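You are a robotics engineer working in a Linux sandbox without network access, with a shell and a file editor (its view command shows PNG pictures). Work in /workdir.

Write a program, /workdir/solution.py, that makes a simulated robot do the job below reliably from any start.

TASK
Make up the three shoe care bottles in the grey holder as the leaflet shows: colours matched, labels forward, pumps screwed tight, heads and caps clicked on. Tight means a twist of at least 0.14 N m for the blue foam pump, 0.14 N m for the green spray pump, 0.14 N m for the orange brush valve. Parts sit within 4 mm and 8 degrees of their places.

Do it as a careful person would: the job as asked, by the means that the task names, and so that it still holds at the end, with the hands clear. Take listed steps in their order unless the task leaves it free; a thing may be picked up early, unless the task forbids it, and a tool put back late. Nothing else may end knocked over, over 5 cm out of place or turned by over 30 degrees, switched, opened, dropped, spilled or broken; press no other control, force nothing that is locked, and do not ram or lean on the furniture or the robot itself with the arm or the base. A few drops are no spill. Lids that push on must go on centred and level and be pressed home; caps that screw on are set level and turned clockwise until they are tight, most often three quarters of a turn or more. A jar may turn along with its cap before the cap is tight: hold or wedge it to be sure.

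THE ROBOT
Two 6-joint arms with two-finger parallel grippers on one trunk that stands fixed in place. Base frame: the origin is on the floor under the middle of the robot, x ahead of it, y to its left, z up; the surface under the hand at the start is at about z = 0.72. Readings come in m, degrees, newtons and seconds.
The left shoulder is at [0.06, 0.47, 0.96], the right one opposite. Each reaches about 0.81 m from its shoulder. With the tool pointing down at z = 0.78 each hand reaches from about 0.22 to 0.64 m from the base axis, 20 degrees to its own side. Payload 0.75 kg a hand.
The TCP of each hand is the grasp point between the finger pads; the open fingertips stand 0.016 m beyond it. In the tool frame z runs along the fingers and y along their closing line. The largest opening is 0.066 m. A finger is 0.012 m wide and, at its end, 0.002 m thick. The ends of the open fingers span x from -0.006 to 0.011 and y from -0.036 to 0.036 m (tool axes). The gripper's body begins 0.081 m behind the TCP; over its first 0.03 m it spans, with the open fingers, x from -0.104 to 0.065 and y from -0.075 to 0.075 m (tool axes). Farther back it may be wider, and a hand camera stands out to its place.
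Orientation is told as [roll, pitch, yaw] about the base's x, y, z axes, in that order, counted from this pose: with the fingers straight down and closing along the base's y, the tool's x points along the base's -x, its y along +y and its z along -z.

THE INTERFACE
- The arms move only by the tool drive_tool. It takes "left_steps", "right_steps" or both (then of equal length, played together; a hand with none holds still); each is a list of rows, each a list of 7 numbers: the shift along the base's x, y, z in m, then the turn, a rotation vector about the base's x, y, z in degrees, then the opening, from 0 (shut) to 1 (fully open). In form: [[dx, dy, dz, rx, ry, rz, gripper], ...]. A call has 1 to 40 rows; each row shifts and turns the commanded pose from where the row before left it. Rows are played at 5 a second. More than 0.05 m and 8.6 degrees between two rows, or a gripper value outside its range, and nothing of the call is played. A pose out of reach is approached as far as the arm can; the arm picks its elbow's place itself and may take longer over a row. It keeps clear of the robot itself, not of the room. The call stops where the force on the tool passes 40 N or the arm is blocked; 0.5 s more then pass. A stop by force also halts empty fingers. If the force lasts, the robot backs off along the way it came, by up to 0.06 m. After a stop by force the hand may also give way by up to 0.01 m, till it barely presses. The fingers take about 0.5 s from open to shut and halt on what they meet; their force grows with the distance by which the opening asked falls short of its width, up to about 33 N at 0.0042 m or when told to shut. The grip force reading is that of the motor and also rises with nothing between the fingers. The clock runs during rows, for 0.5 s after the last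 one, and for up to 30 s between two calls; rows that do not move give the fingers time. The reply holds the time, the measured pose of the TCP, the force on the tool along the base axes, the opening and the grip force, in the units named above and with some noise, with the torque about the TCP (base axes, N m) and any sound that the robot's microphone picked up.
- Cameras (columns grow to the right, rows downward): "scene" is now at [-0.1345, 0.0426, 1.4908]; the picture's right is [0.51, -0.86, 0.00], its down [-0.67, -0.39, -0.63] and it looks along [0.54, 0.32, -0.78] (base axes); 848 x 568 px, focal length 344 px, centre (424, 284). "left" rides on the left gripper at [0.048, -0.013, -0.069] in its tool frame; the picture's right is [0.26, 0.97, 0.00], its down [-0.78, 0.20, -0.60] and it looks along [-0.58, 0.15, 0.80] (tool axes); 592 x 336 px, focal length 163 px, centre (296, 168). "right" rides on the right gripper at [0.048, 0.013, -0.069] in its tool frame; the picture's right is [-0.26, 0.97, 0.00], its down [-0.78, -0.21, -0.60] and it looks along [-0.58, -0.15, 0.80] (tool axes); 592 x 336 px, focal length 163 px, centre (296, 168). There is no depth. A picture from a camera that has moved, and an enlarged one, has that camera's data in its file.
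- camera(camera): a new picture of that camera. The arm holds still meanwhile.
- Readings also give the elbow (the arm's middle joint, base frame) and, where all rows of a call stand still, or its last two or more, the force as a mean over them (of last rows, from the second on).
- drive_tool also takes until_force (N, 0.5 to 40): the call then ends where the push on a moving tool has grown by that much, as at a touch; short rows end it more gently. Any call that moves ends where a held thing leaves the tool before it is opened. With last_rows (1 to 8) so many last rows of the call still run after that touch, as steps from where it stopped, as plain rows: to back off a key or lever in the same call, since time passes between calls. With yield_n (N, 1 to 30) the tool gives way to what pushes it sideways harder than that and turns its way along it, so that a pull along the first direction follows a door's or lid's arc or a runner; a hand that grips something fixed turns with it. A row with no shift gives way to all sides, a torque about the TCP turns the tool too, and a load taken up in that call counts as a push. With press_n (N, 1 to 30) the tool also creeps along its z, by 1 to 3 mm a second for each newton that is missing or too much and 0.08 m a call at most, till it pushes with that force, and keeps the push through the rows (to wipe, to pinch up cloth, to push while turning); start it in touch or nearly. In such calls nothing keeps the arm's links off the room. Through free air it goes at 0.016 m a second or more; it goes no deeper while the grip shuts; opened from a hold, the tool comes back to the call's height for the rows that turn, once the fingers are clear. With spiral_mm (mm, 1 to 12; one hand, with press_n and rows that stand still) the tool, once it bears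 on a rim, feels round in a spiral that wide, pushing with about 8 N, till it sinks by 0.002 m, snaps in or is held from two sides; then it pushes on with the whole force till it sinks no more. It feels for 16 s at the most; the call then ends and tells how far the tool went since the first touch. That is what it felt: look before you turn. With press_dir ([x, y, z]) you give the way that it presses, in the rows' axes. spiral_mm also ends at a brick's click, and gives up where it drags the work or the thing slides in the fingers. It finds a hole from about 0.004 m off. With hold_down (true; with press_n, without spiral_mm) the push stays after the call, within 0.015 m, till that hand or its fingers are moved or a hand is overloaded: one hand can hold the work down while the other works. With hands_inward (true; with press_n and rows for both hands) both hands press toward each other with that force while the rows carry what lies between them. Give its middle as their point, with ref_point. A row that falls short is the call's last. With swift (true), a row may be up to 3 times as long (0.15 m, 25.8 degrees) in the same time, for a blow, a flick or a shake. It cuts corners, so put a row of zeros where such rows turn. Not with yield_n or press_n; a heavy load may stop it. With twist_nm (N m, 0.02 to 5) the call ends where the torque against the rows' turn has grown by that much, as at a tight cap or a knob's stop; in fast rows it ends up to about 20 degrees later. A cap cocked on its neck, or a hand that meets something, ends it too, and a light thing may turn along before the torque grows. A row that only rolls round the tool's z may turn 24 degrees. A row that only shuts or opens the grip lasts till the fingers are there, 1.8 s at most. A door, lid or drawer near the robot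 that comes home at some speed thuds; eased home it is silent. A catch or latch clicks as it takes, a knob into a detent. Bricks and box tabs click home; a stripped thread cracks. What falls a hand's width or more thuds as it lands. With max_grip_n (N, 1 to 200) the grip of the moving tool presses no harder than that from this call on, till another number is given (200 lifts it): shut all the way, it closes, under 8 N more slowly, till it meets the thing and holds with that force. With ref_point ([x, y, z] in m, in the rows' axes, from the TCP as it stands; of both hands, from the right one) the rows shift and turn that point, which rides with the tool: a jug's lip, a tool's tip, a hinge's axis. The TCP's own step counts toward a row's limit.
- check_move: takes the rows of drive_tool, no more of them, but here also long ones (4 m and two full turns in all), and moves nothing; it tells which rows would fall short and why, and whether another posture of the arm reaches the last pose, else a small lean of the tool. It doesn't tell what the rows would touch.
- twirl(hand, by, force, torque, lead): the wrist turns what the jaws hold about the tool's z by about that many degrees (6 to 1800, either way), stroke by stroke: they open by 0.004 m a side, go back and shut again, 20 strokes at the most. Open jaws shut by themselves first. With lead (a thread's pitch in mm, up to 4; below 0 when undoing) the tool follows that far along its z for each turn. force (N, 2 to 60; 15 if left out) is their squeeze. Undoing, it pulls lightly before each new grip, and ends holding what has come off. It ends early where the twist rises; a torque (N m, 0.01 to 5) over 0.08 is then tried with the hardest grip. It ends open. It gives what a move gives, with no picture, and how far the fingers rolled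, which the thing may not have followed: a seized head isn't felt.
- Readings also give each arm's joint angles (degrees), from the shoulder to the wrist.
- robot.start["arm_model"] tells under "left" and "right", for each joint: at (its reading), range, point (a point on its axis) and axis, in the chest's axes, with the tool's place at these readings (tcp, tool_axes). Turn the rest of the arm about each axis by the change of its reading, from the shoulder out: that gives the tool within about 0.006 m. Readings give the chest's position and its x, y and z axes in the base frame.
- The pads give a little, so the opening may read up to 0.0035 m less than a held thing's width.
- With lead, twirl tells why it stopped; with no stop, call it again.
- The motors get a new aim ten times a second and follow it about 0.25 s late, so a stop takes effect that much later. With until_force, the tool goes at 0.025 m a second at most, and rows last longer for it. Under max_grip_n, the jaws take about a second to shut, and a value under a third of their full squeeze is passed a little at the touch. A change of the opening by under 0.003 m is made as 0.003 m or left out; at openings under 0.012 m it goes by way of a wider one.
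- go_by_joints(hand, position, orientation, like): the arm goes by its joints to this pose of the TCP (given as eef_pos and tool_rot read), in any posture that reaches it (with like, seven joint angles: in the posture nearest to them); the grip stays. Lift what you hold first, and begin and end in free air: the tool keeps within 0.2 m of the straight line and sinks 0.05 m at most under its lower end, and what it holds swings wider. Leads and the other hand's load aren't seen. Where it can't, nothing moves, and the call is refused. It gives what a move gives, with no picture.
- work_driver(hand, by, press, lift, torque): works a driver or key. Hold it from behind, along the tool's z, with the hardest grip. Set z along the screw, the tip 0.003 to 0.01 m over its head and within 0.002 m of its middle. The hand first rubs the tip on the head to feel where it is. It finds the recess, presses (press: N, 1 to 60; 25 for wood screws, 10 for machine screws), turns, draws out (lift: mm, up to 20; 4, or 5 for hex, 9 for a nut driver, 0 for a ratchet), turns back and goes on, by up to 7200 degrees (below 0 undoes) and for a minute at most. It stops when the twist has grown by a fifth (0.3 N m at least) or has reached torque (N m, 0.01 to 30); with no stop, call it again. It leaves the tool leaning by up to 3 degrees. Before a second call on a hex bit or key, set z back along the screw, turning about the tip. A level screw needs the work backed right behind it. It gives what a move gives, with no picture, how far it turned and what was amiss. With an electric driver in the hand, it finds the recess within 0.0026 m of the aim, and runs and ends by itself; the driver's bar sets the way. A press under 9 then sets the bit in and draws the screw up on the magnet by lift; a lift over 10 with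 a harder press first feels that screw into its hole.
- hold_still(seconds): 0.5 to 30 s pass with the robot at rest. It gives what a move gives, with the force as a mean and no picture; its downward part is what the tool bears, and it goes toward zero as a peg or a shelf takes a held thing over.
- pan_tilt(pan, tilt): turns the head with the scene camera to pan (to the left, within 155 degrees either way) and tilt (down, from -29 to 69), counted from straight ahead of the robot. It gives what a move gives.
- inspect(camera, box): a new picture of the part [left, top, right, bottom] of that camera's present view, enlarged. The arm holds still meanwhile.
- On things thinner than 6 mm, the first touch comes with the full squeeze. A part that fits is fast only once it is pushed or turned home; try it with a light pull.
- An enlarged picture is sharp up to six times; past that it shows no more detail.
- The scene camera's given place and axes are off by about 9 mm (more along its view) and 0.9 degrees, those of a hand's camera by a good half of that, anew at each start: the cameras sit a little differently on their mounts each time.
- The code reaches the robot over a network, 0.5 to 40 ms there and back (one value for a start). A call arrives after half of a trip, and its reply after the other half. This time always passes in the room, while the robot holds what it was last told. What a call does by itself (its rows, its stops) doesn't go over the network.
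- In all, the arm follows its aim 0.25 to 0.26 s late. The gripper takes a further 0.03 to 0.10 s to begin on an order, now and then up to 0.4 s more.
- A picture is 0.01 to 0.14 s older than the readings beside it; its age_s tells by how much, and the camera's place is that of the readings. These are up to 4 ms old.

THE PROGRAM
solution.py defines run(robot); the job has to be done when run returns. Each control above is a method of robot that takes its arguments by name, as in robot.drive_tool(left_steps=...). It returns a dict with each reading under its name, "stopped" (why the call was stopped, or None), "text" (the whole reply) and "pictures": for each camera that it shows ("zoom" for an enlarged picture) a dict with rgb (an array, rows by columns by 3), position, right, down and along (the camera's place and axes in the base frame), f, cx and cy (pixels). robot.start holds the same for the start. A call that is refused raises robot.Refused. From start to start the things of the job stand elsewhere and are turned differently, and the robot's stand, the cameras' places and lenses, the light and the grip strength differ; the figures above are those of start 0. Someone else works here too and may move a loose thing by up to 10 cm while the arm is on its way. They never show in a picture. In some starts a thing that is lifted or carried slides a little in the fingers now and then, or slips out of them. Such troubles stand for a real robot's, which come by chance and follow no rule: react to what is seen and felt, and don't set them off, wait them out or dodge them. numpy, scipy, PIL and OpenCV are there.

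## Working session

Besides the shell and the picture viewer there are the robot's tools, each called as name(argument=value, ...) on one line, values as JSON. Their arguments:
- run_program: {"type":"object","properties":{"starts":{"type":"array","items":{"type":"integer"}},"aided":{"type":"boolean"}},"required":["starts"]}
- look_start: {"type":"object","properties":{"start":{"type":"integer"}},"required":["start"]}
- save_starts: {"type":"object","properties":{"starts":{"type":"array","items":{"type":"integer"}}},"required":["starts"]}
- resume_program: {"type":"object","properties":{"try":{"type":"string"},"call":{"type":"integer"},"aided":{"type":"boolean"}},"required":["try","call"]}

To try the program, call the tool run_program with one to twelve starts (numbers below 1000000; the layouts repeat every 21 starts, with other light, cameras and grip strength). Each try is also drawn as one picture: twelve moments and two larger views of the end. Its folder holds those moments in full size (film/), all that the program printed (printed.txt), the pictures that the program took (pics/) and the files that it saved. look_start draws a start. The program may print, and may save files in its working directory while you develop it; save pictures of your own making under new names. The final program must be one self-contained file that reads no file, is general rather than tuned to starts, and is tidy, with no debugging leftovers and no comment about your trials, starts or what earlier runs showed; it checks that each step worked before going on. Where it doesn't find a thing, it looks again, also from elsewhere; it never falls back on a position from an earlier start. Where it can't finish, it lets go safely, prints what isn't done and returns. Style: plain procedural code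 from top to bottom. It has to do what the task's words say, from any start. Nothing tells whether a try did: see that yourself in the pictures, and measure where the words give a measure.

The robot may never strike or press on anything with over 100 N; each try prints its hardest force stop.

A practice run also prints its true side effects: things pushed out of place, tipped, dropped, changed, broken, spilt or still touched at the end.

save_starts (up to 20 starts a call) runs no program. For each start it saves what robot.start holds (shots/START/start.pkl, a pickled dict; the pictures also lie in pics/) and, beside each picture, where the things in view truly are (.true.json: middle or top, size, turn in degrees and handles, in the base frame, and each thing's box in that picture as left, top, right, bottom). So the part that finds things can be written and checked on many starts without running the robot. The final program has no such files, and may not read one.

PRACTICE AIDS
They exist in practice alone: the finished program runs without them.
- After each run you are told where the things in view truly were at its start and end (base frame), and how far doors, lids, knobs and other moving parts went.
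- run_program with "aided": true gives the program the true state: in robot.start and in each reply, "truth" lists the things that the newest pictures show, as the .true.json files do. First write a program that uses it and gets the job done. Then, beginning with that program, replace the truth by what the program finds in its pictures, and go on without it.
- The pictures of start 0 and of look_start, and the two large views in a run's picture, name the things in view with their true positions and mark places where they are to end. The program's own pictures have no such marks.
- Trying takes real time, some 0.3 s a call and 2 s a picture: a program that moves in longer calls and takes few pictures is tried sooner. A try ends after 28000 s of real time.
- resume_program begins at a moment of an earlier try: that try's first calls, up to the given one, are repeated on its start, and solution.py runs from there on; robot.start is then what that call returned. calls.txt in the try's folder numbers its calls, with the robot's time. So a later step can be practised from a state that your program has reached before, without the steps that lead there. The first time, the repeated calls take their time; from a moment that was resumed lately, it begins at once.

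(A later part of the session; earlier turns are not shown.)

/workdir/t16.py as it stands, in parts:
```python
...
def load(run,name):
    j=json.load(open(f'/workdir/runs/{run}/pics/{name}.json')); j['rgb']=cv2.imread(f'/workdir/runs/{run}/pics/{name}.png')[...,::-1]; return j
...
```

run_program(starts=[0,1,2,3,4,5,7,8], aided=true)

```text
start 0: the program ran to its end; ended at 880 s after 557 calls; force stops 0; side effects: none; picture: runs/027_start0/film.png
truly, at the start (base frame, m): blue bottle middle [0.395, 0.286, 0.771], turned -48.0 degrees; green bottle middle [0.41, 0.47, 0.771], turned 89.0 degrees; orange bottle middle [0.316, 0.395, 0.771], turned 174.0 degrees; blue foam pump middle [0.45, 0.334, 0.776], turned 164.0 degrees; blue foam head middle [0.511, 0.002, 0.729], turned 158.0 degrees; pale blue cap middle [0.412, -0.103, 0.74], turned -171.0 degrees; green spray pump middle [0.412, -0.007, 0.737], turned -43.0 degrees; green spray button middle [0.304, 0.278, 0.729], turned 141.0 degrees; pale green cap middle [0.338, 0.188, 0.74], turned 95.0 degrees; orange brush valve middle [0.398, 0.182, 0.737], turned 57.0 degrees; orange brush head middle [0.349, 0.102, 0.731], turned -7.0 degrees; pale orange cap middle [0.437, 0.123, 0.74], turned -10.0 degrees; neutral polish lid middle [0.57, 0.1, 0.74], turned -80.0 degrees; neutral polish tin middle [0.57, 0.1, 0.731], turned -80.0 degrees; dryer door middle [0.53, -0.217, 0.844], turned to 0.0 degrees (shut 0.0, open 110.0); yellow tray middle [0.405, 0.655, 0.731], turned -90.0 degrees
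truly, at the end (base frame, m): blue bottle middle [0.395, 0.286, 0.771], turned -48.0 degrees; green bottle middle [0.41, 0.47, 0.771], turned 89.0 degrees; orange bottle middle [0.316, 0.395, 0.771], turned 174.0 degrees; blue foam pump middle [0.45, 0.334, 0.776], turned 164.0 degrees; blue foam head middle [0.511, 0.002, 0.729], turned 158.0 degrees; pale blue cap middle [0.294, -0.052, 0.737], turned 149.0 degrees; green spray pump middle [0.412, -0.007, 0.737], turned -43.0 degrees; green spray button middle [0.296, 0.119, 0.729], turned -35.0 degrees; pale green cap middle [0.369, 0.221, 0.74], turned -115.0 degrees; orange brush valve middle [0.398, 0.182, 0.737], turned 57.0 degrees; orange brush head middle [0.349, 0.102, 0.731], turned -7.0 degrees; pale orange cap middle [0.437, 0.123, 0.74], turned -10.0 degrees; dryer start key middle [0.532, -0.388, 0.996], slid to -0.0 (shut 0.0, open 0.004); dryer dial middle [0.526, -0.3, 0.988], turned to 0.0 degrees (shut 0.0, open 180.0); yellow tray middle [0.405, 0.655, 0.731], turned -90.0 degrees; dryer door middle [0.53, -0.217, 0.844], turned to 0.0 degrees (shut 0.0, open 110.0)
truly, parts that move: dryer door turns from 0 (shut) to 110 (open) degrees: 0 at the start, 0 to 0 on the way, 0 at the end; dryer start key slides from 0 (shut) to 4 (open) mm: -0 at the start, -0 to -0 on the way, -0 at the end; dryer dial turns from 0 (shut) to 180 (open) degrees: 0 at the start, 0 to 0 on the way, 0 at the end; top drawer slides from 0 (shut) to 575 (open) mm: 0 at the start, 0 to 0 on the way, 0 at the end
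Looking for the blue cap again.
Looking for the green cap again.
Looking for the green head again.

start 1: the program ran to its end; ended at 1052 s after 658 calls; force stops 0; side effects: none; picture: runs/027_start1/film.png
truly, at the start (base frame, m): blue bottle middle [0.312, -0.006, 0.771], turned 137.0 degrees; green bottle middle [0.328, 0.149, 0.771], turned 166.0 degrees; orange bottle middle [0.421, 0.154, 0.771], turned 18.0 degrees; blue foam pump middle [0.343, -0.189, 0.737], turned 162.0 degrees; blue foam head middle [0.393, -0.103, 0.729], turned 95.0 degrees; pale blue cap middle [0.315, -0.11, 0.74], turned -72.0 degrees; green spray pump middle [0.526, 0.023, 0.737], turned 167.0 degrees; green spray button middle [0.387, -0.047, 0.729], turned 37.0 degrees; pale green cap middle [0.444, -0.17, 0.74], turned 66.0 degrees; orange brush valve middle [0.558, -0.06, 0.74], turned -24.0 degrees; orange brush head middle [0.447, -0.329, 0.731], turned -60.0 degrees; pale orange cap middle [0.319, -0.369, 0.74], turned 140.0 degrees; neutral polish lid middle [0.57, -0.2, 0.74], turned -80.0 degrees; neutral polish tin middle [0.57, -0.2, 0.731], turned -80.0 degrees; yellow tray middle [0.405, 0.355, 0.731], turned -90.0 degrees; dryer door middle [0.53, -0.517, 0.844], turned to 0.0 degrees (shut 0.0, open 110.0)
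truly, at the end (base frame, m): blue bottle middle [0.312, -0.006, 0.771], turned 137.0 degrees; green bottle middle [0.328, 0.149, 0.771], turned 166.0 degrees; orange bottle middle [0.421, 0.154, 0.771], turned 18.0 degrees; blue foam pump middle [0.343, -0.189, 0.737], turned 162.0 degrees; blue foam head middle [0.393, -0.103, 0.729], turned 95.0 degrees; pale blue cap middle [0.319, -0.103, 0.737], turned -179.0 degrees; green spray pump middle [0.526, 0.023, 0.737], turned 167.0 degrees; green spray button middle [0.418, -0.429, 0.729], turned 44.0 degrees; pale green cap middle [0.452, -0.182, 0.74], turned 76.0 degrees; orange brush valve middle [0.558, -0.06, 0.74], turned -24.0 degrees; orange brush head middle [0.447, -0.329, 0.731], turned -60.0 degrees; pale orange cap middle [0.389, -0.371, 0.74], turned 153.0 degrees; dryer dial middle [0.526, -0.6, 0.988], turned to 0.0 degrees (shut 0.0, open 180.0); dryer door middle [0.53, -0.517, 0.844], turned to 0.0 degrees (shut 0.0, open 110.0); yellow tray middle [0.405, 0.355, 0.731], turned -90.0 degrees; sponge middle [0.58, 0.42, 0.736]
truly, parts that move: dryer door turns from 0 (shut) to 110 (open) degrees: 0 at the start, 0 to 0 on the way, 0 at the end; dryer dial turns from 0 (shut) to 180 (open) degrees: 0 at the start, 0 to 0 on the way, 0 at the end; top drawer slides from 0 (shut) to 575 (open) mm: 0 at the start, 0 to 0 on the way, 0 at the end; second drawer slides from 0 (shut) to 575 (open) mm: 0 at the start, 0 to 0 on the way, 0 at the end; dryer start key slides from 0 (shut) to 4 (open) mm: -0 at the start, -0 to -0 on the way, -0 at the end
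Looking for the green cap again.
Looking for the green head again.
Looking for the orange cap again.
Looking for the blue cap again.

start 2: the program ran to its end; ended at 1011 s after 527 calls; force stops 0; side effects: none; picture: runs/027_start2/film.png
truly, at the start (base frame, m): blue bottle middle [0.371, 0.339, 0.771], turned 120.0 degrees; green bottle middle [0.356, 0.223, 0.771], turned 26.0 degrees; orange bottle middle [0.387, 0.117, 0.771], turned -85.0 degrees; blue foam pump middle [0.483, 0.145, 0.757], turned 145.0 degrees; blue foam head middle [0.348, 0.04, 0.729], turned -60.0 degrees; pale blue cap middle [0.302, -0.196, 0.74], turned 20.0 degrees; green spray pump middle [0.412, -0.157, 0.737], turned -45.0 degrees; green spray button middle [0.494, -0.175, 0.729], turned -126.0 degrees; pale green cap middle [0.279, 0.233, 0.74], turned -115.0 degrees; orange brush valve middle [0.411, 0.224, 0.736], turned -25.0 degrees; orange brush head middle [0.297, 0.03, 0.731], turned -147.0 degrees; pale orange cap middle [0.325, 0.092, 0.74], turned -12.0 degrees; neutral polish lid middle [0.57, -0.05, 0.74], turned -80.0 degrees; neutral polish tin middle [0.57, -0.05, 0.731], turned -80.0 degrees; yellow tray middle [0.405, 0.505, 0.731], turned -90.0 degrees; black polish lid middle [0.66, -0.08, 0.74], turned -110.0 degrees
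truly, at the end (base frame, m): blue bottle middle [0.371, 0.339, 0.771], turned 120.0 degrees; green bottle middle [0.356, 0.223, 0.771], turned 26.0 degrees; orange bottle middle [0.387, 0.117, 0.771], turned -85.0 degrees; blue foam pump middle [0.483, 0.145, 0.757], turned 145.0 degrees; blue foam head middle [0.314, 0.047, 0.729], turned -72.0 degrees; pale blue cap middle [0.391, 0.271, 0.74], turned 102.0 degrees; green spray pump middle [0.412, -0.157, 0.737], turned -45.0 degrees; green spray button middle [0.494, -0.175, 0.729], turned -126.0 degrees; pale green cap middle [0.279, 0.233, 0.74], turned -115.0 degrees; orange brush valve middle [0.411, 0.224, 0.736], turned -25.0 degrees; orange brush head middle [0.448, -0.302, 0.731], turned 170.0 degrees; pale orange cap middle [0.325, 0.092, 0.74], turned -12.0 degrees; dryer start key middle [0.532, -0.538, 0.996], slid to -0.0 (shut 0.0, open 0.004); dryer dial middle [0.526, -0.45, 0.988], turned to 0.0 degrees (shut 0.0, open 180.0); yellow tray middle [0.405, 0.505, 0.731], turned -90.0 degrees; dryer door middle [0.53, -0.367, 0.844], turned to 0.0 degrees (shut 0.0, open 110.0)
truly, parts that move: dryer dial turns from 0 (shut) to 180 (open) degrees: 0 at the start, 0 to 0 on the way, 0 at the end; dryer start key slides from 0 (shut) to 4 (open) mm: -0 at the start, -0 to -0 on the way, -0 at the end; dryer door turns from 0 (shut) to 110 (open) degrees: 0 at the start, 0 to 0 on the way, 0 at the end; top drawer slides from 0 (shut) to 575 (open) mm: 0 at the start, 0 to 0 on the way, 0 at the end; second drawer slides from 0 (shut) to 575 (open) mm: 0 at the start, 0 to 0 on the way, 0 at the end
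Looking for the blue cap again.
Looking for the blue head again.
Looking for the orange head again.

start 3: the program ran to its end; ended at 1902 s after 703 calls; force stops 0; side effects: cs spray head on the floor; picture: runs/027_start3/film.png
truly, at the start (base frame, m): blue bottle middle [0.329, 0.093, 0.771], turned -70.0 degrees; green bottle middle [0.489, 0.201, 0.771], turned -158.0 degrees; orange bottle middle [0.392, 0.176, 0.771], turned -50.0 degrees; blue foam pump middle [0.371, -0.154, 0.737], turned 84.0 degrees; blue foam head middle [0.338, -0.049, 0.729], turned 111.0 degrees; pale blue cap middle [0.459, 0.084, 0.74], turned 28.0 degrees; green spray pump middle [0.431, -0.09, 0.737], turned -30.0 degrees; green spray button middle [0.329, -0.313, 0.729], turned -88.0 degrees; pale green cap middle [0.442, -0.153, 0.74], turned -62.0 degrees; orange brush valve middle [0.535, -0.162, 0.737], turned 161.0 degrees; orange brush head middle [0.39, 0.07, 0.731], turned 157.0 degrees; pale orange cap middle [0.392, -0.009, 0.74], turned 8.0 degrees; neutral polish lid middle [0.62, -0.2, 0.74], turned -80.0 degrees; yellow tray middle [0.455, 0.355, 0.731], turned -90.0 degrees; neutral polish tin middle [0.62, -0.2, 0.731], turned -80.0 degrees; dryer door middle [0.58, -0.517, 0.844], turned to 0.0 degrees (shut 0.0, open 110.0)
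truly, at the end (base frame, m): blue bottle middle [0.345, 0.217, 0.771], turned 61.0 degrees; green bottle middle [0.489, 0.201, 0.771], turned -158.0 degrees; orange bottle middle [0.379, 0.187, 0.771], turned -21.0 degrees; blue foam pump middle [0.371, -0.154, 0.737], turned 84.0 degrees; blue foam head middle [0.338, -0.049, 0.729], turned 111.0 degrees; pale blue cap middle [0.42, 0.092, 0.74], turned -3.0 degrees; green spray pump middle [0.431, -0.09, 0.737], turned -30.0 degrees; pale green cap middle [0.442, -0.153, 0.74], turned -62.0 degrees; orange brush valve middle [0.535, -0.162, 0.737], turned 161.0 degrees; orange brush head middle [0.42, -0.429, 0.731], turned 172.0 degrees; pale orange cap middle [0.39, -0.015, 0.74], turned 9.0 degrees; dryer dial middle [0.576, -0.6, 0.988], turned to 0.0 degrees (shut 0.0, open 180.0); dryer door middle [0.58, -0.517, 0.844], turned to 0.0 degrees (shut 0.0, open 110.0); dryer start key middle [0.582, -0.688, 0.996], slid to -0.0 (shut 0.0, open 0.004); yellow tray middle [0.455, 0.355, 0.731], turned -90.0 degrees
truly, parts that move: dryer door turns from 0 (shut) to 110 (open) degrees: 0 at the start, 0 to 0 on the way, 0 at the end; dryer dial turns from 0 (shut) to 180 (open) degrees: 0 at the start, 0 to 0 on the way, 0 at the end; dryer start key slides from 0 (shut) to 4 (open) mm: -0 at the start, -0 to -0 on the way, -0 at the end; top drawer slides from 0 (shut) to 575 (open) mm: 0 at the start, 0 to 0 on the way, 0 at the end; second drawer slides from 0 (shut) to 575 (open) mm: 0 at the start, 0 to 0 on the way, 0 at the end
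Looking for the blue cap again.
Looking for the blue cap again.
Looking for the blue cap again.
Looking for the orange cap again.
Looking for the green head again.
Looking for the green head again.
Looking for the green head again.
Looking for the green head again.
Looking for the green head again.
Looking for the green head again.
Looking for the green head again.

start 4: the program ran to its end; ended at 877 s after 496 calls; force stops 0; side effects: none; picture: runs/027_start4/film.png
truly, at the start (base frame, m): blue bottle middle [0.448, 0.22, 0.771], turned 143.0 degrees; green bottle middle [0.555, 0.22, 0.771], turned -1.0 degrees; orange bottle middle [0.361, 0.241, 0.771], turned 84.0 degrees; blue foam pump middle [0.585, -0.237, 0.737], turned 176.0 degrees; blue foam head middle [0.38, -0.276, 0.729], turned -176.0 degrees; pale blue cap middle [0.358, 0.078, 0.74], turned -42.0 degrees; green spray pump middle [0.343, -0.111, 0.736], turned 107.0 degrees; green spray button middle [0.411, -0.014, 0.729], turned -59.0 degrees; pale green cap middle [0.406, -0.323, 0.74], turned 82.0 degrees; orange brush valve middle [0.521, -0.131, 0.737], turned 27.0 degrees; orange brush head middle [0.409, 0.149, 0.731], turned -69.0 degrees; pale orange cap middle [0.338, 0.005, 0.74], turned -131.0 degrees; dryer door middle [0.58, -0.467, 0.844], turned to 0.0 degrees (shut 0.0, open 110.0); neutral polish lid middle [0.62, -0.15, 0.74], turned -80.0 degrees; dryer dial middle [0.576, -0.55, 0.988], turned to 0.0 degrees (shut 0.0, open 180.0); neutral polish tin middle [0.62, -0.15, 0.731], turned -80.0 degrees
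truly, at the end (base frame, m): blue bottle middle [0.448, 0.22, 0.771], turned 143.0 degrees; green bottle middle [0.555, 0.22, 0.771], turned -1.0 degrees; orange bottle middle [0.361, 0.241, 0.771], turned 84.0 degrees; blue foam pump middle [0.585, -0.237, 0.737], turned 176.0 degrees; blue foam head middle [0.38, -0.276, 0.729], turned -176.0 degrees; pale blue cap middle [0.358, 0.078, 0.74], turned -42.0 degrees; green spray pump middle [0.343, -0.111, 0.736], turned 107.0 degrees; green spray button middle [0.496, -0.304, 0.729], turned 138.0 degrees; pale green cap middle [0.406, -0.323, 0.74], turned 82.0 degrees; orange brush valve middle [0.521, -0.131, 0.737], turned 27.0 degrees; orange brush head middle [0.344, 0.193, 0.731], turned -77.0 degrees; pale orange cap middle [0.338, 0.005, 0.74], turned -131.0 degrees; dryer dial middle [0.576, -0.55, 0.988], turned to 0.0 degrees (shut 0.0, open 180.0); dryer start key middle [0.582, -0.638, 0.996], slid to -0.0 (shut 0.0, open 0.004); dryer door middle [0.58, -0.467, 0.844], turned to 0.0 degrees (shut 0.0, open 110.0); yellow tray middle [0.455, 0.405, 0.731], turned -90.0 degrees
truly, parts that move: dryer door turns from 0 (shut) to 110 (open) degrees: 0 at the start, 0 to 0 on the way, 0 at the end; dryer dial turns from 0 (shut) to 180 (open) degrees: 0 at the start, 0 to 0 on the way, 0 at the end; dryer start key slides from 0 (shut) to 4 (open) mm: -0 at the start, -0 to -0 on the way, -0 at the end; top drawer slides from 0 (shut) to 575 (open) mm: 0 at the start, 0 to 0 on the way, 0 at the end
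Looking for the green head again.
Looking for the orange head again.

start 5: the program ran to its end; ended at 1236 s after 425 calls; force stops 0; side effects: cs foam cap on the floor; picture: runs/027_start5/film.png
truly, at the start (base frame, m): blue bottle middle [0.519, 0.31, 0.771], turned 132.0 degrees; green bottle middle [0.406, 0.243, 0.771], turned -1.0 degrees; orange bottle middle [0.391, 0.123, 0.771], turned 131.0 degrees; blue foam pump middle [0.616, 0.084, 0.741], turned 64.0 degrees; blue foam head middle [0.321, 0.115, 0.729], turned 162.0 degrees; pale blue cap middle [0.324, 0.261, 0.74], turned -85.0 degrees; green spray pump middle [0.355, 0.006, 0.737], turned -115.0 degrees; green spray button middle [0.427, 0.021, 0.729], turned -84.0 degrees; pale green cap middle [0.35, -0.08, 0.74], turned 58.0 degrees; orange brush valve middle [0.359, -0.104, 0.736], turned 93.0 degrees; orange brush head middle [0.516, 0.244, 0.731], turned 124.0 degrees; pale orange cap middle [0.532, -0.088, 0.74], turned 168.0 degrees; yellow tray middle [0.455, 0.455, 0.731], turned -90.0 degrees; neutral polish lid middle [0.62, -0.1, 0.74], turned -80.0 degrees; spare plastic tub middle [0.71, 0.34, 0.751], turned -87.0 degrees; sponge middle [0.63, 0.52, 0.736]
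truly, at the end (base frame, m): blue bottle middle [0.519, 0.31, 0.771], turned 132.0 degrees; green bottle middle [0.406, 0.243, 0.771], turned -1.0 degrees; orange bottle middle [0.391, 0.123, 0.771], turned 131.0 degrees; blue foam pump middle [0.616, 0.084, 0.741], turned 64.0 degrees; green spray pump middle [0.355, 0.006, 0.737], turned -115.0 degrees; green spray button middle [0.427, 0.021, 0.729], turned -84.0 degrees; pale green cap middle [0.35, -0.08, 0.74], turned 58.0 degrees; orange brush valve middle [0.359, -0.104, 0.736], turned 93.0 degrees; orange brush head middle [0.516, 0.244, 0.731], turned 124.0 degrees; pale orange cap middle [0.532, -0.088, 0.74], turned 168.0 degrees; dryer dial middle [0.576, -0.5, 0.988], turned to 0.0 degrees (shut 0.0, open 180.0); dryer start key middle [0.582, -0.588, 0.996], slid to -0.0 (shut 0.0, open 0.004); yellow tray middle [0.455, 0.455, 0.731], turned -90.0 degrees; dryer door middle [0.58, -0.417, 0.844], turned to 0.0 degrees (shut 0.0, open 110.0)
truly, parts that move: dryer dial turns from 0 (shut) to 180 (open) degrees: 0 at the start, 0 to 0 on the way, 0 at the end; dryer start key slides from 0 (shut) to 4 (open) mm: -0 at the start, -0 to -0 on the way, -0 at the end; dryer door turns from 0 (shut) to 110 (open) degrees: 0 at the start, 0 to 0 on the way, 0 at the end
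Looking for the blue head again.
Looking for the blue head again.
Looking for the blue cap again.
Looking for the blue head again.
Looking for the blue cap again.
Looking for the blue head again.
Looking for the blue cap again.
Looking for the blue head again.
Looking for the blue cap again.
Looking for the blue head again.
Looking for the blue cap again.
Looking for the blue head again.
Looking for the blue cap again.
Looking for the blue head again.
Looking for the blue cap again.

start 7: the program ran to its end; ended at 1605 s after 627 calls; force stops 0; side effects: cs spray head on the floor; picture: runs/027_start7/film.png
truly, at the start (base frame, m): blue bottle middle [0.397, 0.179, 0.771], turned 150.0 degrees; green bottle middle [0.362, 0.311, 0.771], turned -89.0 degrees; orange bottle middle [0.326, 0.096, 0.771], turned -48.0 degrees; blue foam pump middle [0.52, 0.071, 0.737], turned 175.0 degrees; blue foam head middle [0.366, -0.084, 0.729], turned -126.0 degrees; pale blue cap middle [0.305, 0.196, 0.74], turned 51.0 degrees; green spray pump middle [0.33, -0.238, 0.737], turned 88.0 degrees; green spray button middle [0.276, -0.06, 0.729], turned -174.0 degrees; pale green cap middle [0.397, -0.239, 0.74], turned -20.0 degrees; orange brush valve middle [0.411, 0.098, 0.737], turned 7.0 degrees; orange brush head middle [0.518, -0.185, 0.731], turned -134.0 degrees; pale orange cap middle [0.353, -0.02, 0.74], turned 125.0 degrees; yellow tray middle [0.405, 0.455, 0.731], turned -90.0 degrees; spare plastic tub middle [0.66, 0.34, 0.751], turned -87.0 degrees; neutral polish lid middle [0.57, -0.1, 0.74], turned -80.0 degrees; neutral polish tin middle [0.57, -0.1, 0.731], turned -80.0 degrees
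truly, at the end (base frame, m): blue bottle middle [0.397, 0.179, 0.771], turned 150.0 degrees; green bottle middle [0.362, 0.311, 0.771], turned -89.0 degrees; orange bottle middle [0.326, 0.096, 0.771], turned -48.0 degrees; blue foam pump middle [0.52, 0.071, 0.737], turned 175.0 degrees; blue foam head middle [0.404, -0.102, 0.729], turned -106.0 degrees; pale blue cap middle [0.392, 0.246, 0.74], turned -150.0 degrees; green spray pump middle [0.33, -0.238, 0.737], turned 88.0 degrees; pale green cap middle [0.397, -0.239, 0.74], turned -20.0 degrees; orange brush valve middle [0.411, 0.098, 0.737], turned 7.0 degrees; orange brush head middle [0.518, -0.185, 0.731], turned -134.0 degrees; pale orange cap middle [0.353, -0.02, 0.74], turned 125.0 degrees; dryer dial middle [0.526, -0.5, 0.988], turned to 0.0 degrees (shut 0.0, open 180.0); dryer start key middle [0.532, -0.588, 0.996], slid to -0.0 (shut 0.0, open 0.004); dryer door middle [0.53, -0.417, 0.844], turned to 0.0 degrees (shut 0.0, open 110.0); yellow tray middle [0.405, 0.455, 0.731], turned -90.0 degrees; sponge middle [0.58, 0.52, 0.736]
truly, parts that move: dryer door turns from 0 (shut) to 110 (open) degrees: 0 at the start, 0 to 0 on the way, 0 at the end; dryer start key slides from 0 (shut) to 4 (open) mm: -0 at the start, -0 to -0 on the way, -0 at the end; dryer dial turns from 0 (shut) to 180 (open) degrees: 0 at the start, 0 to 0 on the way, 0 at the end
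Looking for the blue cap again.
Looking for the blue head again.
Looking for the green head again.
Looking for the green head again.
Looking for the green head again.
Looking for the green head again.
Looking for the green head again.
Looking for the green head again.
Looking for the green head again.

start 8: the program ran to its end; ended at 966 s after 590 calls; force stops 0; side effects: none; picture: runs/027_start8/film.png
truly, at the start (base frame, m): blue bottle middle [0.346, 0.223, 0.771], turned 89.0 degrees; green bottle middle [0.373, 0.285, 0.771], turned 4.0 degrees; orange bottle middle [0.457, 0.357, 0.771], turned -32.0 degrees; blue foam pump middle [0.321, -0.014, 0.737], turned -175.0 degrees; blue foam head middle [0.345, 0.152, 0.729], turned -24.0 degrees; pale blue cap middle [0.355, 0.079, 0.74], turned -103.0 degrees; green spray pump middle [0.267, -0.092, 0.737], turned -94.0 degrees; green spray button middle [0.408, 0.215, 0.729], turned -118.0 degrees; pale green cap middle [0.396, -0.191, 0.74], turned -74.0 degrees; orange brush valve middle [0.519, 0.131, 0.737], turned 173.0 degrees; orange brush head middle [0.457, -0.161, 0.731], turned 138.0 degrees; pale orange cap middle [0.257, 0.058, 0.74], turned 153.0 degrees; neutral polish lid middle [0.57, -0.05, 0.74], turned -80.0 degrees; neutral polish tin middle [0.57, -0.05, 0.731], turned -80.0 degrees; dryer door middle [0.53, -0.367, 0.844], turned to 0.0 degrees (shut 0.0, open 110.0); yellow tray middle [0.405, 0.505, 0.731], turned -90.0 degrees
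truly, at the end (base frame, m): blue bottle middle [0.346, 0.223, 0.771], turned 89.0 degrees; green bottle middle [0.373, 0.285, 0.771], turned 4.0 degrees; orange bottle middle [0.457, 0.357, 0.771], turned -32.0 degrees; blue foam pump middle [0.321, -0.014, 0.737], turned -175.0 degrees; blue foam head middle [0.347, 0.154, 0.729], turned -25.0 degrees; pale blue cap middle [0.395, 0.12, 0.74], turned 133.0 degrees; green spray pump middle [0.267, -0.092, 0.737], turned -94.0 degrees; green spray button middle [0.408, 0.215, 0.729], turned -118.0 degrees; pale green cap middle [0.442, -0.278, 0.74], turned -47.0 degrees; orange brush valve middle [0.519, 0.131, 0.737], turned 173.0 degrees; orange brush head middle [0.385, -0.179, 0.731], turned 5.0 degrees; pale orange cap middle [0.293, 0.019, 0.74], turned 71.0 degrees; dryer dial middle [0.526, -0.45, 0.988], turned to 0.0 degrees (shut 0.0, open 180.0); dryer start key middle [0.532, -0.538, 0.996], slid to -0.0 (shut 0.0, open 0.004); yellow tray middle [0.405, 0.505, 0.731], turned -90.0 degrees; dryer door middle [0.53, -0.367, 0.844], turned to 0.0 degrees (shut 0.0, open 110.0)
truly, parts that move: dryer door turns from 0 (shut) to 110 (open) degrees: 0 at the start, 0 to 0 on the way, 0 at the end; dryer dial turns from 0 (shut) to 180 (open) degrees: 0 at the start, 0 to 0 on the way, 0 at the end; dryer start key slides from 0 (shut) to 4 (open) mm: -0 at the start, -0 to -0 on the way, -0 at the end; top drawer slides from 0 (shut) to 575 (open) mm: 0 at the start, 0 to 0 on the way, 0 at the end; second drawer slides from 0 (shut) to 575 (open) mm: 0 at the start, 0 to 0 on the way, 0 at the end
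Looking for the blue cap again.
Looking for the green cap again.
Looking for the orange head again.
Looking for the orange cap again.
```

```bash
cd /workdir; for s in 0 1 2 3 4 5 7 8; do echo "== $s"; grep -E "^(DROP|ENDS|PLAN|SPOIL|TROUBLE|WRONG|NOPLAN|TRUTH state)" runs/027_start$s/log.txt | cut -c1-130 | sed 's/TRUTH state/   T/' | uniq -c | sed 's/^ *1 //' | head -34; done
```

```text
== 0
DROP blue cap [421 -83 811] [-0.29 0.6 0.74]
ENDS blue cap -1.25 [0.47 -0.89 -0]
   T bC[0.1 -2.3 0.2] true[-52 -368 17] yaw-153.0 tilt89 mine tilt90.0
PLAN blue cap left cost 9.8  from [-0.47 0.89 0] to [0 0 1] t 122.3
TROUBLE the fingers met something at the blue cap
ENDS blue cap 1.09 [-0.46 0.89 0]
   T bC[-1.1 -1.6 0.2] true[-52 -368 17] yaw-153.0 tilt89 mine tilt90.0
PLAN blue cap left cost 11.9  from [-0.46 0.89 0] to [0 0 1] t 170.6
TROUBLE the fingers met something at the blue cap
ENDS blue cap 1.02 [-0.46 0.89 0]
   T bC[-0.7 -1.3 0.2] true[-52 -368 17] yaw-153.0 tilt89 mine tilt90.0
PLAN blue cap left cost 14.0  from [-0.46 0.89 0] to [0 0 1] t 220.2
TROUBLE the fingers met something at the blue cap
ENDS blue cap 0.94 [-0.46 0.89 0]
   T bC[-0.8 -1.3 0.2] true[-52 -368 17] yaw-153.0 tilt89 mine tilt90.0
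PLAN blue cap left cost 16.0  from [-0.46 0.89 0] to [0 0 1] t 267.9
TROUBLE the fingers met something at the blue cap
ENDS blue cap 1.07 [-0.46 0.89 0]
   T bC[-0.7 -1.5 0.2] true[-52 -368 17] yaw-153.0 tilt89 mine tilt90.0
PLAN blue cap left cost 17.9  from [-0.46 0.89 0] to [0 0 1] t 317.2
TROUBLE the fingers met something at the blue cap
ENDS blue cap 1.04 [-0.46 0.89 0]
   T bC[-0.7 -1.3 0.2] true[-52 -368 17] yaw-153.0 tilt89 mine tilt90.0
PLAN blue cap right cost 5.7  from [-0.46 0.89 0] to [0.5 0.87 0] t 368.2
ENDS blue cap 0.89 [0.5 0.86 0]
   T bC[-0.8 -1.1 0.2] true[-179 -331 17] yaw149.0 tilt89 mine tilt90.0
PLAN blue cap right cost 5.5  from [0.5 0.86 0] to [0.5 0.87 0] t 457.6
DROP green cap [341 209 808] [0.31 -0.56 0.77]
ENDS blue cap 1.0 [0.5 0.86 -0]
ENDS green cap -1.0 [-0.02 1 -0.02]
   T gC[1.8 2.1 -4.1] true[-148 -95 17] yaw179.0 tilt89 mine tilt88.6
SPOIL green cap
PLAN green cap left cost 5.5  from [-0.02 1 -0.02] to [0.5 0.87 0] t 568.0
ENDS green cap -1.0 [0.51 0.86 -0]
== 1
DROP green cap [432 -190 809] [-0.35 0.41 0.84]
ENDS green cap 4.0 [0 0 1]
   T gC[-0.4 -0.6 0] true[-16 -162 20] yaw76.0 tilt0 mine tilt0.0
DROP green head [372 -62 796] [0.51 -0.1 0.85]
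ENDS green head -1.0 [-0 0 1]
   T gH[0 0.6 -0] true[-111 -24 9] yaw132.0 tilt180 mine tilt180.0
PLAN green head right cost 9.7  from [0 -0 -1] to [0 1 0] t 166.2
ENDS green head 1.0 [-0 1 0]
   T gH[-0.9 -1.2 0.3] true[-99 -458 10] yaw0.0 tilt90 mine tilt90.0
SPOIL green head
PLAN green head right cost 5.2  from [0 -1 -0] to [0 0 1] t 239.4
ENDS green head -2.0 [0 0 1]
   T
PLAN green head right cost 7.1  from [-0 -0 -1] to [0 1 0] t 316.7
ENDS green head 2.0 [-0 1 -0]
   T gH[-0.7 -1.2 0.3] true[-49 -408 10] yaw0.0 tilt90 mine tilt90.0
PLAN green head right cost 5.8  from [-0 1 -0] to [-0.5 -0.87 0] t 393.0
ENDS green head 1.0 [-0.51 -0.86 0]
   T gH[-0.8 -1.5 0.3] true[-48 -409 10] yaw150.0 tilt90 mine tilt90.0
PLAN green head right cost 5.1  from [-0.51 -0.86 0] to [0 0 1] t 465.6
ENDS green head 2.0 [0 0 1]
   T gH[-0.2 -0.8 -0] true[-50 -409 9] yaw44.0 tilt0 mine tilt0.0
TROUBLE the orange cap is not where it was
ENDS orange cap 2.0 [0 0 1]
   T oC[-0 -1.2 0] true[-79 -351 20] yaw153.0 tilt0 mine tilt0.0
DROP blue cap [301 -128 809] [0.58 -0.38 0.72]
ENDS blue cap 1.0 [0.84 -0.54 -0]
   T bC[-0.9 -0.4 0.2] true[-138 -93 17] yaw-122.0 tilt89 mine tilt90.0
SPOIL blue cap
PLAN blue cap right cost 5.2  from [-0.84 0.54 0] to [0.5 -0.87 0] t 599.3
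ENDS blue cap 0.43 [0.49 -0.87 -0]
   T bC[-0.1 -0.2 0.2] true[-149 -85 17] yaw29.0 tilt89 mine tilt90.0
PLAN blue cap right cost 5.2  from [0.49 -0.87 -0] to [-0 -1 0] t 685.2
ENDS blue cap -0.68 [-0 -1 0]
== 2
DROP blue cap [302 -197 811] [-0.67 0.22 0.71]
ENDS blue cap 0.99 [0.91 -0.42 -0]
   T bC[-0.9 -1.9 0.2] true[-35 -451 17] yaw64.0 tilt89 mine tilt90.0
PLAN blue cap right cost 7.1  from [0.91 -0.42 -0] to [0 1 0] t 128.1
ENDS blue cap -0.52 [0.01 1 0]
   T bC[-0.7 0.7 0.2] true[-170 -160 17] yaw178.0 tilt89 mine tilt90.0
PLAN blue cap left cost 6.0  from [-0.01 -1 -0] to [0 1 0] t 206.3
ENDS blue cap 1.0 [-0.01 1 -0]
   T bC[0.5 2.4 0.2] true[-30 217 17] yaw-2.0 tilt89 mine tilt90.0
PLAN blue cap left cost 4.3  from [-0.01 1 -0] to [0 0 1] t 292.8
ENDS blue cap 1.65 [0 -0 1]
   T bC[1.4 0.9 0] true[-26 214 20] yaw-122.0 tilt180 mine tilt0.0
WRONG WAY blue cap
PLAN blue cap left cost 8.8  from [0 0 -1] to [-0 -1 0] t 357.9
ENDS blue cap 0.93 [-0.01 -1 0]
   T bC[-0.9 1.1 0.2] true[-26 214 17] yaw179.0 tilt89 mine tilt90.0
PLAN blue cap left cost 8.5  from [-0.01 -1 0] to [0 0 1] t 442.3
ENDS blue cap 1.0 [0 -0 1]
   T bC[0.3 0.8 -0] true[-77 141 20] yaw102.0 tilt0 mine tilt0.0
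DROP blue head [352 40 798] [0.61 0.31 0.73]
ENDS blue head 1.0 [0 -0 -1]
   T bH[-0.7 0.7 -0.1] true[-154 -83 9] yaw-72.0 tilt180 mine tilt180.0
NOPLAN blue head
   T bH[-0.6 0.7 -0.1] true[-154 -83 9] yaw-72.0 tilt180 mine tilt180.0
NOPLAN blue head
   T bH[-0.6 0.7 -0.1] true[-154 -83 9] yaw-72.0 tilt180 mine tilt180.0
NOPLAN blue head
   T bH[-0.6 0.7 -0.1] true[-154 -83 9] yaw-72.0 tilt180 mine tilt180.0
NOPLAN blue head
   T bH[-0.6 0.7 -0.1] true[-154 -83 9] yaw-72.0 tilt180 mine tilt180.0
NOPLAN blue head
   T bH[-0.6 0.6 -0.1] true[-154 -83 9] yaw-72.0 tilt180 mine tilt180.0
NOPLAN blue head
   T bH[-0.6 0.6 -0.1] true[-154 -83 9] yaw-72.0 tilt180 mine tilt180.0
== 3
DROP blue cap [476 75 808] [-0.59 -0.35 0.72]
ENDS blue cap -1.0 [0.23 0.42 0.88]
   T bC[-0.5 1.1 1.3] true[-103 161 17] yaw-48.0 tilt89 mine tilt151.4
PLAN blue bottle left cost 6.1 pinch from [-0 0 1] to [0 0 1] t 128.6
ENDS blue cap -1.0 [0.04 0.55 0.83]
   T bC[2.7 0.3 1.4] true[-103 161 17] yaw-48.0 tilt89 mine tilt146.5
PLAN blue cap left cost 6.9  from [-0.04 -0.55 -0.83] to [0.5 0.87 0] t 241.2
TROUBLE the blue cap is not where it was
ENDS blue cap -1.02 [0.69 0.71 0.11]
   T bC[-0.3 -2.1 -6.2] true[-103 161 17] yaw-48.0 tilt89 mine tilt96.5
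PLAN orange head right cost 5.0  from [-0 0 1] to [0 0 1] t 318.5
ENDS orange head -0.82 [0 -0 1]
   T bC[-0.2 1.1 -0.7] true[-103 161 17] yaw-48.0 tilt89 mine tilt87.3
PLAN blue cap left cost 5.0 pinch from [-0.74 -0.68 0.05] to [-0.87 -0.5 0] t 420.2
ENDS orange head 1.0 [0 -0 -1]
ENDS blue cap 1.56 [-0.96 -0.26 0]
   T bC[-0.2 0.1 0.2] true[-92 111 17] yaw108.0 tilt89 mine tilt90.0
PLAN blue cap left cost 4.0  from [-0.96 -0.26 0] to [0 0 1] t 514.1
ENDS blue cap 4.0 [-0 0 1]
   T bC[-0.8 0.1 -0] true[-98 112 20] yaw-3.0 tilt0 mine tilt0.0
DROP orange cap [408 -18 809] [-0.73 0.46 0.51]
ENDS orange cap 1.0 [0 -0 1]
   T oC[-0.6 0.5 0] true[-128 5 20] yaw9.0 tilt0 mine tilt0.0
DROP green head [342 -322 798] [0.59 -0.38 0.71]
      7 TROUBLE not found: green head
== 4
DROP green head [402 -16 803] [0.64 -0.47 0.6]
ENDS green head 1.0 [-0.97 0.25 -0]
   T gH[-0.5 0.4 0.3] true[-129 -52 10] yaw-105.0 tilt90 mine tilt90.0
PLAN green head right cost 6.1  from [-0.97 0.25 -0] to [-0.5 0.87 0] t 126.7
ENDS green head 2.0 [-0.52 0.85 0]
   T gH[-0.3 -1 0.3] true[-48 -410 10] yaw-150.0 tilt90 mine tilt90.0
PLAN green head right cost 5.9  from [-0.52 0.85 0] to [-0.87 0.5 0] t 199.6
ENDS green head 1.66 [-0.86 0.5 0]
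   T gH[-1.2 -0.5 0.3] true[-49 -409 10] yaw-121.0 tilt90 mine tilt90.0
PLAN green head right cost 6.6  from [-0.86 0.5 0] to [0 0 1] t 262.6
ENDS green head 2.0 [0 0 1]
   T gH[-0.8 -0.4 -0] true[-22 -334 9] yaw138.0 tilt0 mine tilt0.0
DROP orange head [402 143 796] [-0.27 -0.61 0.74]
ENDS orange head -1.0 [-0.99 0.11 0]
   T oH[9.4 -0.2 0.3] true[-205 173 10] yaw84.0 tilt90 mine tilt90.0
SPOIL orange head
PLAN orange head left cost 8.5  from [-0.99 0.11 0] to [-0.87 -0.5 0] t 377.5
ENDS orange head -2.0 [-0.89 -0.45 -0]
   T oH[8 4.9 0.3] true[-129 112 10] yaw119.0 tilt90 mine tilt90.0
PLAN orange head left cost 6.4  from [0.89 0.45 0] to [-0.5 -0.87 0] t 449.5
ENDS orange head 0.0 [-0.42 -0.91 -0]
   T oH[-4 -8.2 0.3] true[-105 122 10] yaw-27.0 tilt90 mine tilt90.0
PLAN orange head left cost 6.1  from [-0.42 -0.91 -0] to [-0.87 -0.5 0] t 532.1
ENDS orange head -2.0 [-0.86 -0.52 0]
   T oH[-0.1 1.4 0.3] true[-97 120 10] yaw-61.0 tilt90 mine tilt90.0
PLAN orange head left cost 6.7  from [0.86 0.52 -0] to [-0.5 -0.87 0] t 590.9
ENDS orange head 1.0 [-0.5 -0.86 -0]
   T oH[-0.4 -0 0.3] true[-127 109 10] yaw149.0 tilt90 mine tilt90.0
PLAN orange head left cost 6.1  from [-0.5 -0.86 -0] to [-0.87 -0.5 0] t 667.5
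ENDS orange head 1.35 [-0.86 -0.51 -0]
   T oH[-0.3 -0.1 0.3] true[-104 110 10] yaw119.0 tilt90 mine tilt90.0
PLAN orange head left cost 6.1  from [-0.86 -0.51 -0] to [-0.87 -0.5 0] t 737.2
ENDS orange head 1.64 [-0.86 -0.5 -0]
   T oH[-0.1 0.4 0.3] true[-105 112 10] yaw118.0 tilt90 mine tilt90.0
== 5
DROP blue head [310 116 801] [-0.85 -0.31 0.43]
ENDS blue head 2.0 [0 0 1]
   T
DROP blue cap [309 261 810] [0.51 0.46 0.73]
TROUBLE not found: blue head, blue cap
TROUBLE not found: blue head
      5 TROUBLE not found: blue head, blue cap
== 7
DROP blue cap [294 188 810] [-0.42 -0.63 0.66]
ENDS blue cap 2.0 [0.51 0.86 -0]
   T bC[-0.6 1.1 0.2] true[-148 135 17] yaw-28.0 tilt89 mine tilt90.0
PLAN blue cap left cost 5.9  from [0.51 0.86 -0] to [0.5 0.87 0] t 109.8
ENDS blue cap 1.76 [0.5 0.87 -0]
   T bC[-0.6 0.2 0.2] true[-26 212 17] yaw148.0 tilt89 mine tilt90.0
PLAN blue cap left cost 5.5  from [0.5 0.87 -0] to [0 0 1] t 177.6
ENDS blue cap 3.0 [-0 -0 1]
   T bC[0 0.7 -0] true[-76 166 20] yaw-150.0 tilt0 mine tilt0.0
DROP blue head [353 -93 798] [-0.28 0.57 0.77]
ENDS blue head 3.0 [0 -0 -1]
   T bH[-0.4 -0.3 -0.1] true[-64 -182 9] yaw-106.0 tilt180 mine tilt180.0
NOPLAN blue head
   T bH[-0.4 -0.3 -0.1] true[-64 -182 9] yaw-106.0 tilt180 mine tilt180.0
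NOPLAN blue head
   T bH[-0.3 -0.3 -0.1] true[-64 -182 9] yaw-106.0 tilt180 mine tilt180.0
NOPLAN blue head
   T bH[-0.3 -0.3 -0.1] true[-64 -182 9] yaw-106.0 tilt180 mine tilt180.0
NOPLAN blue head
   T bH[-0.3 -0.3 -0.1] true[-64 -182 9] yaw-106.0 tilt180 mine tilt180.0
NOPLAN blue head
   T bH[-0.3 -0.3 -0.1] true[-64 -182 9] yaw-106.0 tilt180 mine tilt180.0
NOPLAN blue head
   T bH[-0.3 -0.3 -0.1] true[-64 -182 9] yaw-106.0 tilt180 mine tilt180.0
NOPLAN blue head
DROP green head [266 -64 798] [0.47 0.32 0.83]
      7 TROUBLE not found: green head
== 8
DROP blue cap [344 83 809] [0.63 0.01 0.77]
ENDS blue cap 1.48 [-0.92 0.38 0]
   T bC[-0.6 0.8 0.2] true[-129 -54 17] yaw-112.0 tilt89 mine tilt90.0
PLAN blue cap left cost 5.2  from [-0.92 0.38 0] to [-0.87 -0.5 0] t 125.2
ENDS blue cap 0.9 [-0.87 -0.5 0]
   T bC[-1.4 -0.4 0.2] true[-99 -60 17] yaw-60.0 tilt89 mine tilt90.0
PLAN blue cap right cost 6.0  from [-0.87 -0.5 0] to [0 0 1] t 201.9
ENDS blue cap 2.0 [-0 -0 1]
   T bC[0 0.6 -0] true[-73 -10 20] yaw133.0 tilt0 mine tilt0.0
DROP green cap [378 -188 810] [-0.67 0.17 0.73]
ENDS green cap 1.46 [0.92 -0.4 -0]
   T gC[-1 -1.5 0.2] true[-55 -404 17] yaw-113.0 tilt89 mine tilt90.0
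SPOIL green cap
PLAN green cap right cost 5.6  from [-0.92 0.4 0] to [0 0 1] t 320.2
ENDS green cap 0.47 [0 0 1]
   T gC[1 -1 0] true[-49 -407 20] yaw72.0 tilt180 mine tilt0.0
WRONG WAY green cap
PLAN green cap right cost 6.2  from [-0 0 -1] to [0.5 -0.87 0] t 403.0
ENDS green cap 0.41 [0.5 -0.87 -0]
   T gC[-0 -1.5 0.2] true[-77 -459 17] yaw28.0 tilt89 mine tilt90.0
PLAN green cap right cost 5.4  from [0.5 -0.87 -0] to [0 0 1] t 490.1
ENDS green cap 2.0 [0 0 1]
   T gC[-0.5 -0.9 -0] true[-26 -408 20] yaw-47.0 tilt0 mine tilt0.0
DROP orange head [432 -146 821] [-0.17 0.69 0.7]
ENDS orange head -1.0 [0 0 1]
   T oH[-0.3 -0.8 -9.5] true[-83 -309 11] yaw5.0 tilt0 mine tilt180.0
NOPLAN orange head
   T oH[-0.4 -0.8 -10.8] true[-83 -309 11] yaw5.0 tilt0 mine tilt179.9
NOPLAN orange head
   T oH[-0.5 -0.7 -10.6] true[-83 -309 11] yaw5.0 tilt0 mine tilt179.8
NOPLAN orange head
   T oH[-0.6 -0.6 -10.5] true[-83 -309 11] yaw5.0 tilt0 mine tilt179.6
NOPLAN orange head
   T oH[-0.7 -0.6 -10.4] true[-83 -309 11] yaw5.0 tilt0 mine tilt179.5
```

```bash
cd /workdir; cat > t31.py <<'E'
import pickle,glob,cv2,numpy as np,sys
R=[]
for f in sorted(glob.glob('runs/027_start*/ends.pkl')):
    with open(f,'rb') as h:
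        while True:
            try: d=pickle.load(h); d['run']=f.split('/')[1][9:]; R.append(d)
            except EOFError: break
ok=[d for d in R if d['slant']>0.3 and d['clear']==1 and d['slant']*d['scale']>0.5]
print(len(R),len(ok))
g=np.linspace(-1.3,1.3,64); r=np.hypot(g[:,None],g[None])
pts=np.vstack([np.c_[s*np.cos(a),s*np.sin(a)] for s in (0,.15,.3,.5,.7) for a in [np.arange(int(30*s)+1)*2*np.pi/(int(30*s)+1)]])
ix=np.round((pts+1.3)/2.6*63).astype(int)
ims=[]
for d in ok:
    v=d['patch'].max(2)[ix[:,0],ix[:,1]].astype(float); a,b=np.percentile(v,(8,65)); d['ratio']=a/(b+1)
ok.sort(key=lambda d:(d['name'].split()[1],d['name'] if 'head' in d['name'] else '',d['ratio']))
for d in ok:
    im=np.zeros((88,66,3),'uint8'); im[:64,:64]=d['patch'][...,::-1]
    cv2.putText(im,'%.2f %s'%(d['ratio'],d['run']),(0,74),0,.36,(255,255,255),1); cv2.putText(im,'s%.1f %.1f'%(d['slant'],d['scale']),(0,86),0,.33,(0,255,255),1); ims.append(im)
C=22
while len(ims)%C: ims.append(ims[0]*0)
cv2.imwrite('v/a.png',np.vstack([np.hstack(ims[i:i+C]) for i in range(0,len(ims),C)]))
pickle.dump(ok,open('ends_ok.pkl','wb'))
E
python3 t31.py
```

```text
278 173
```

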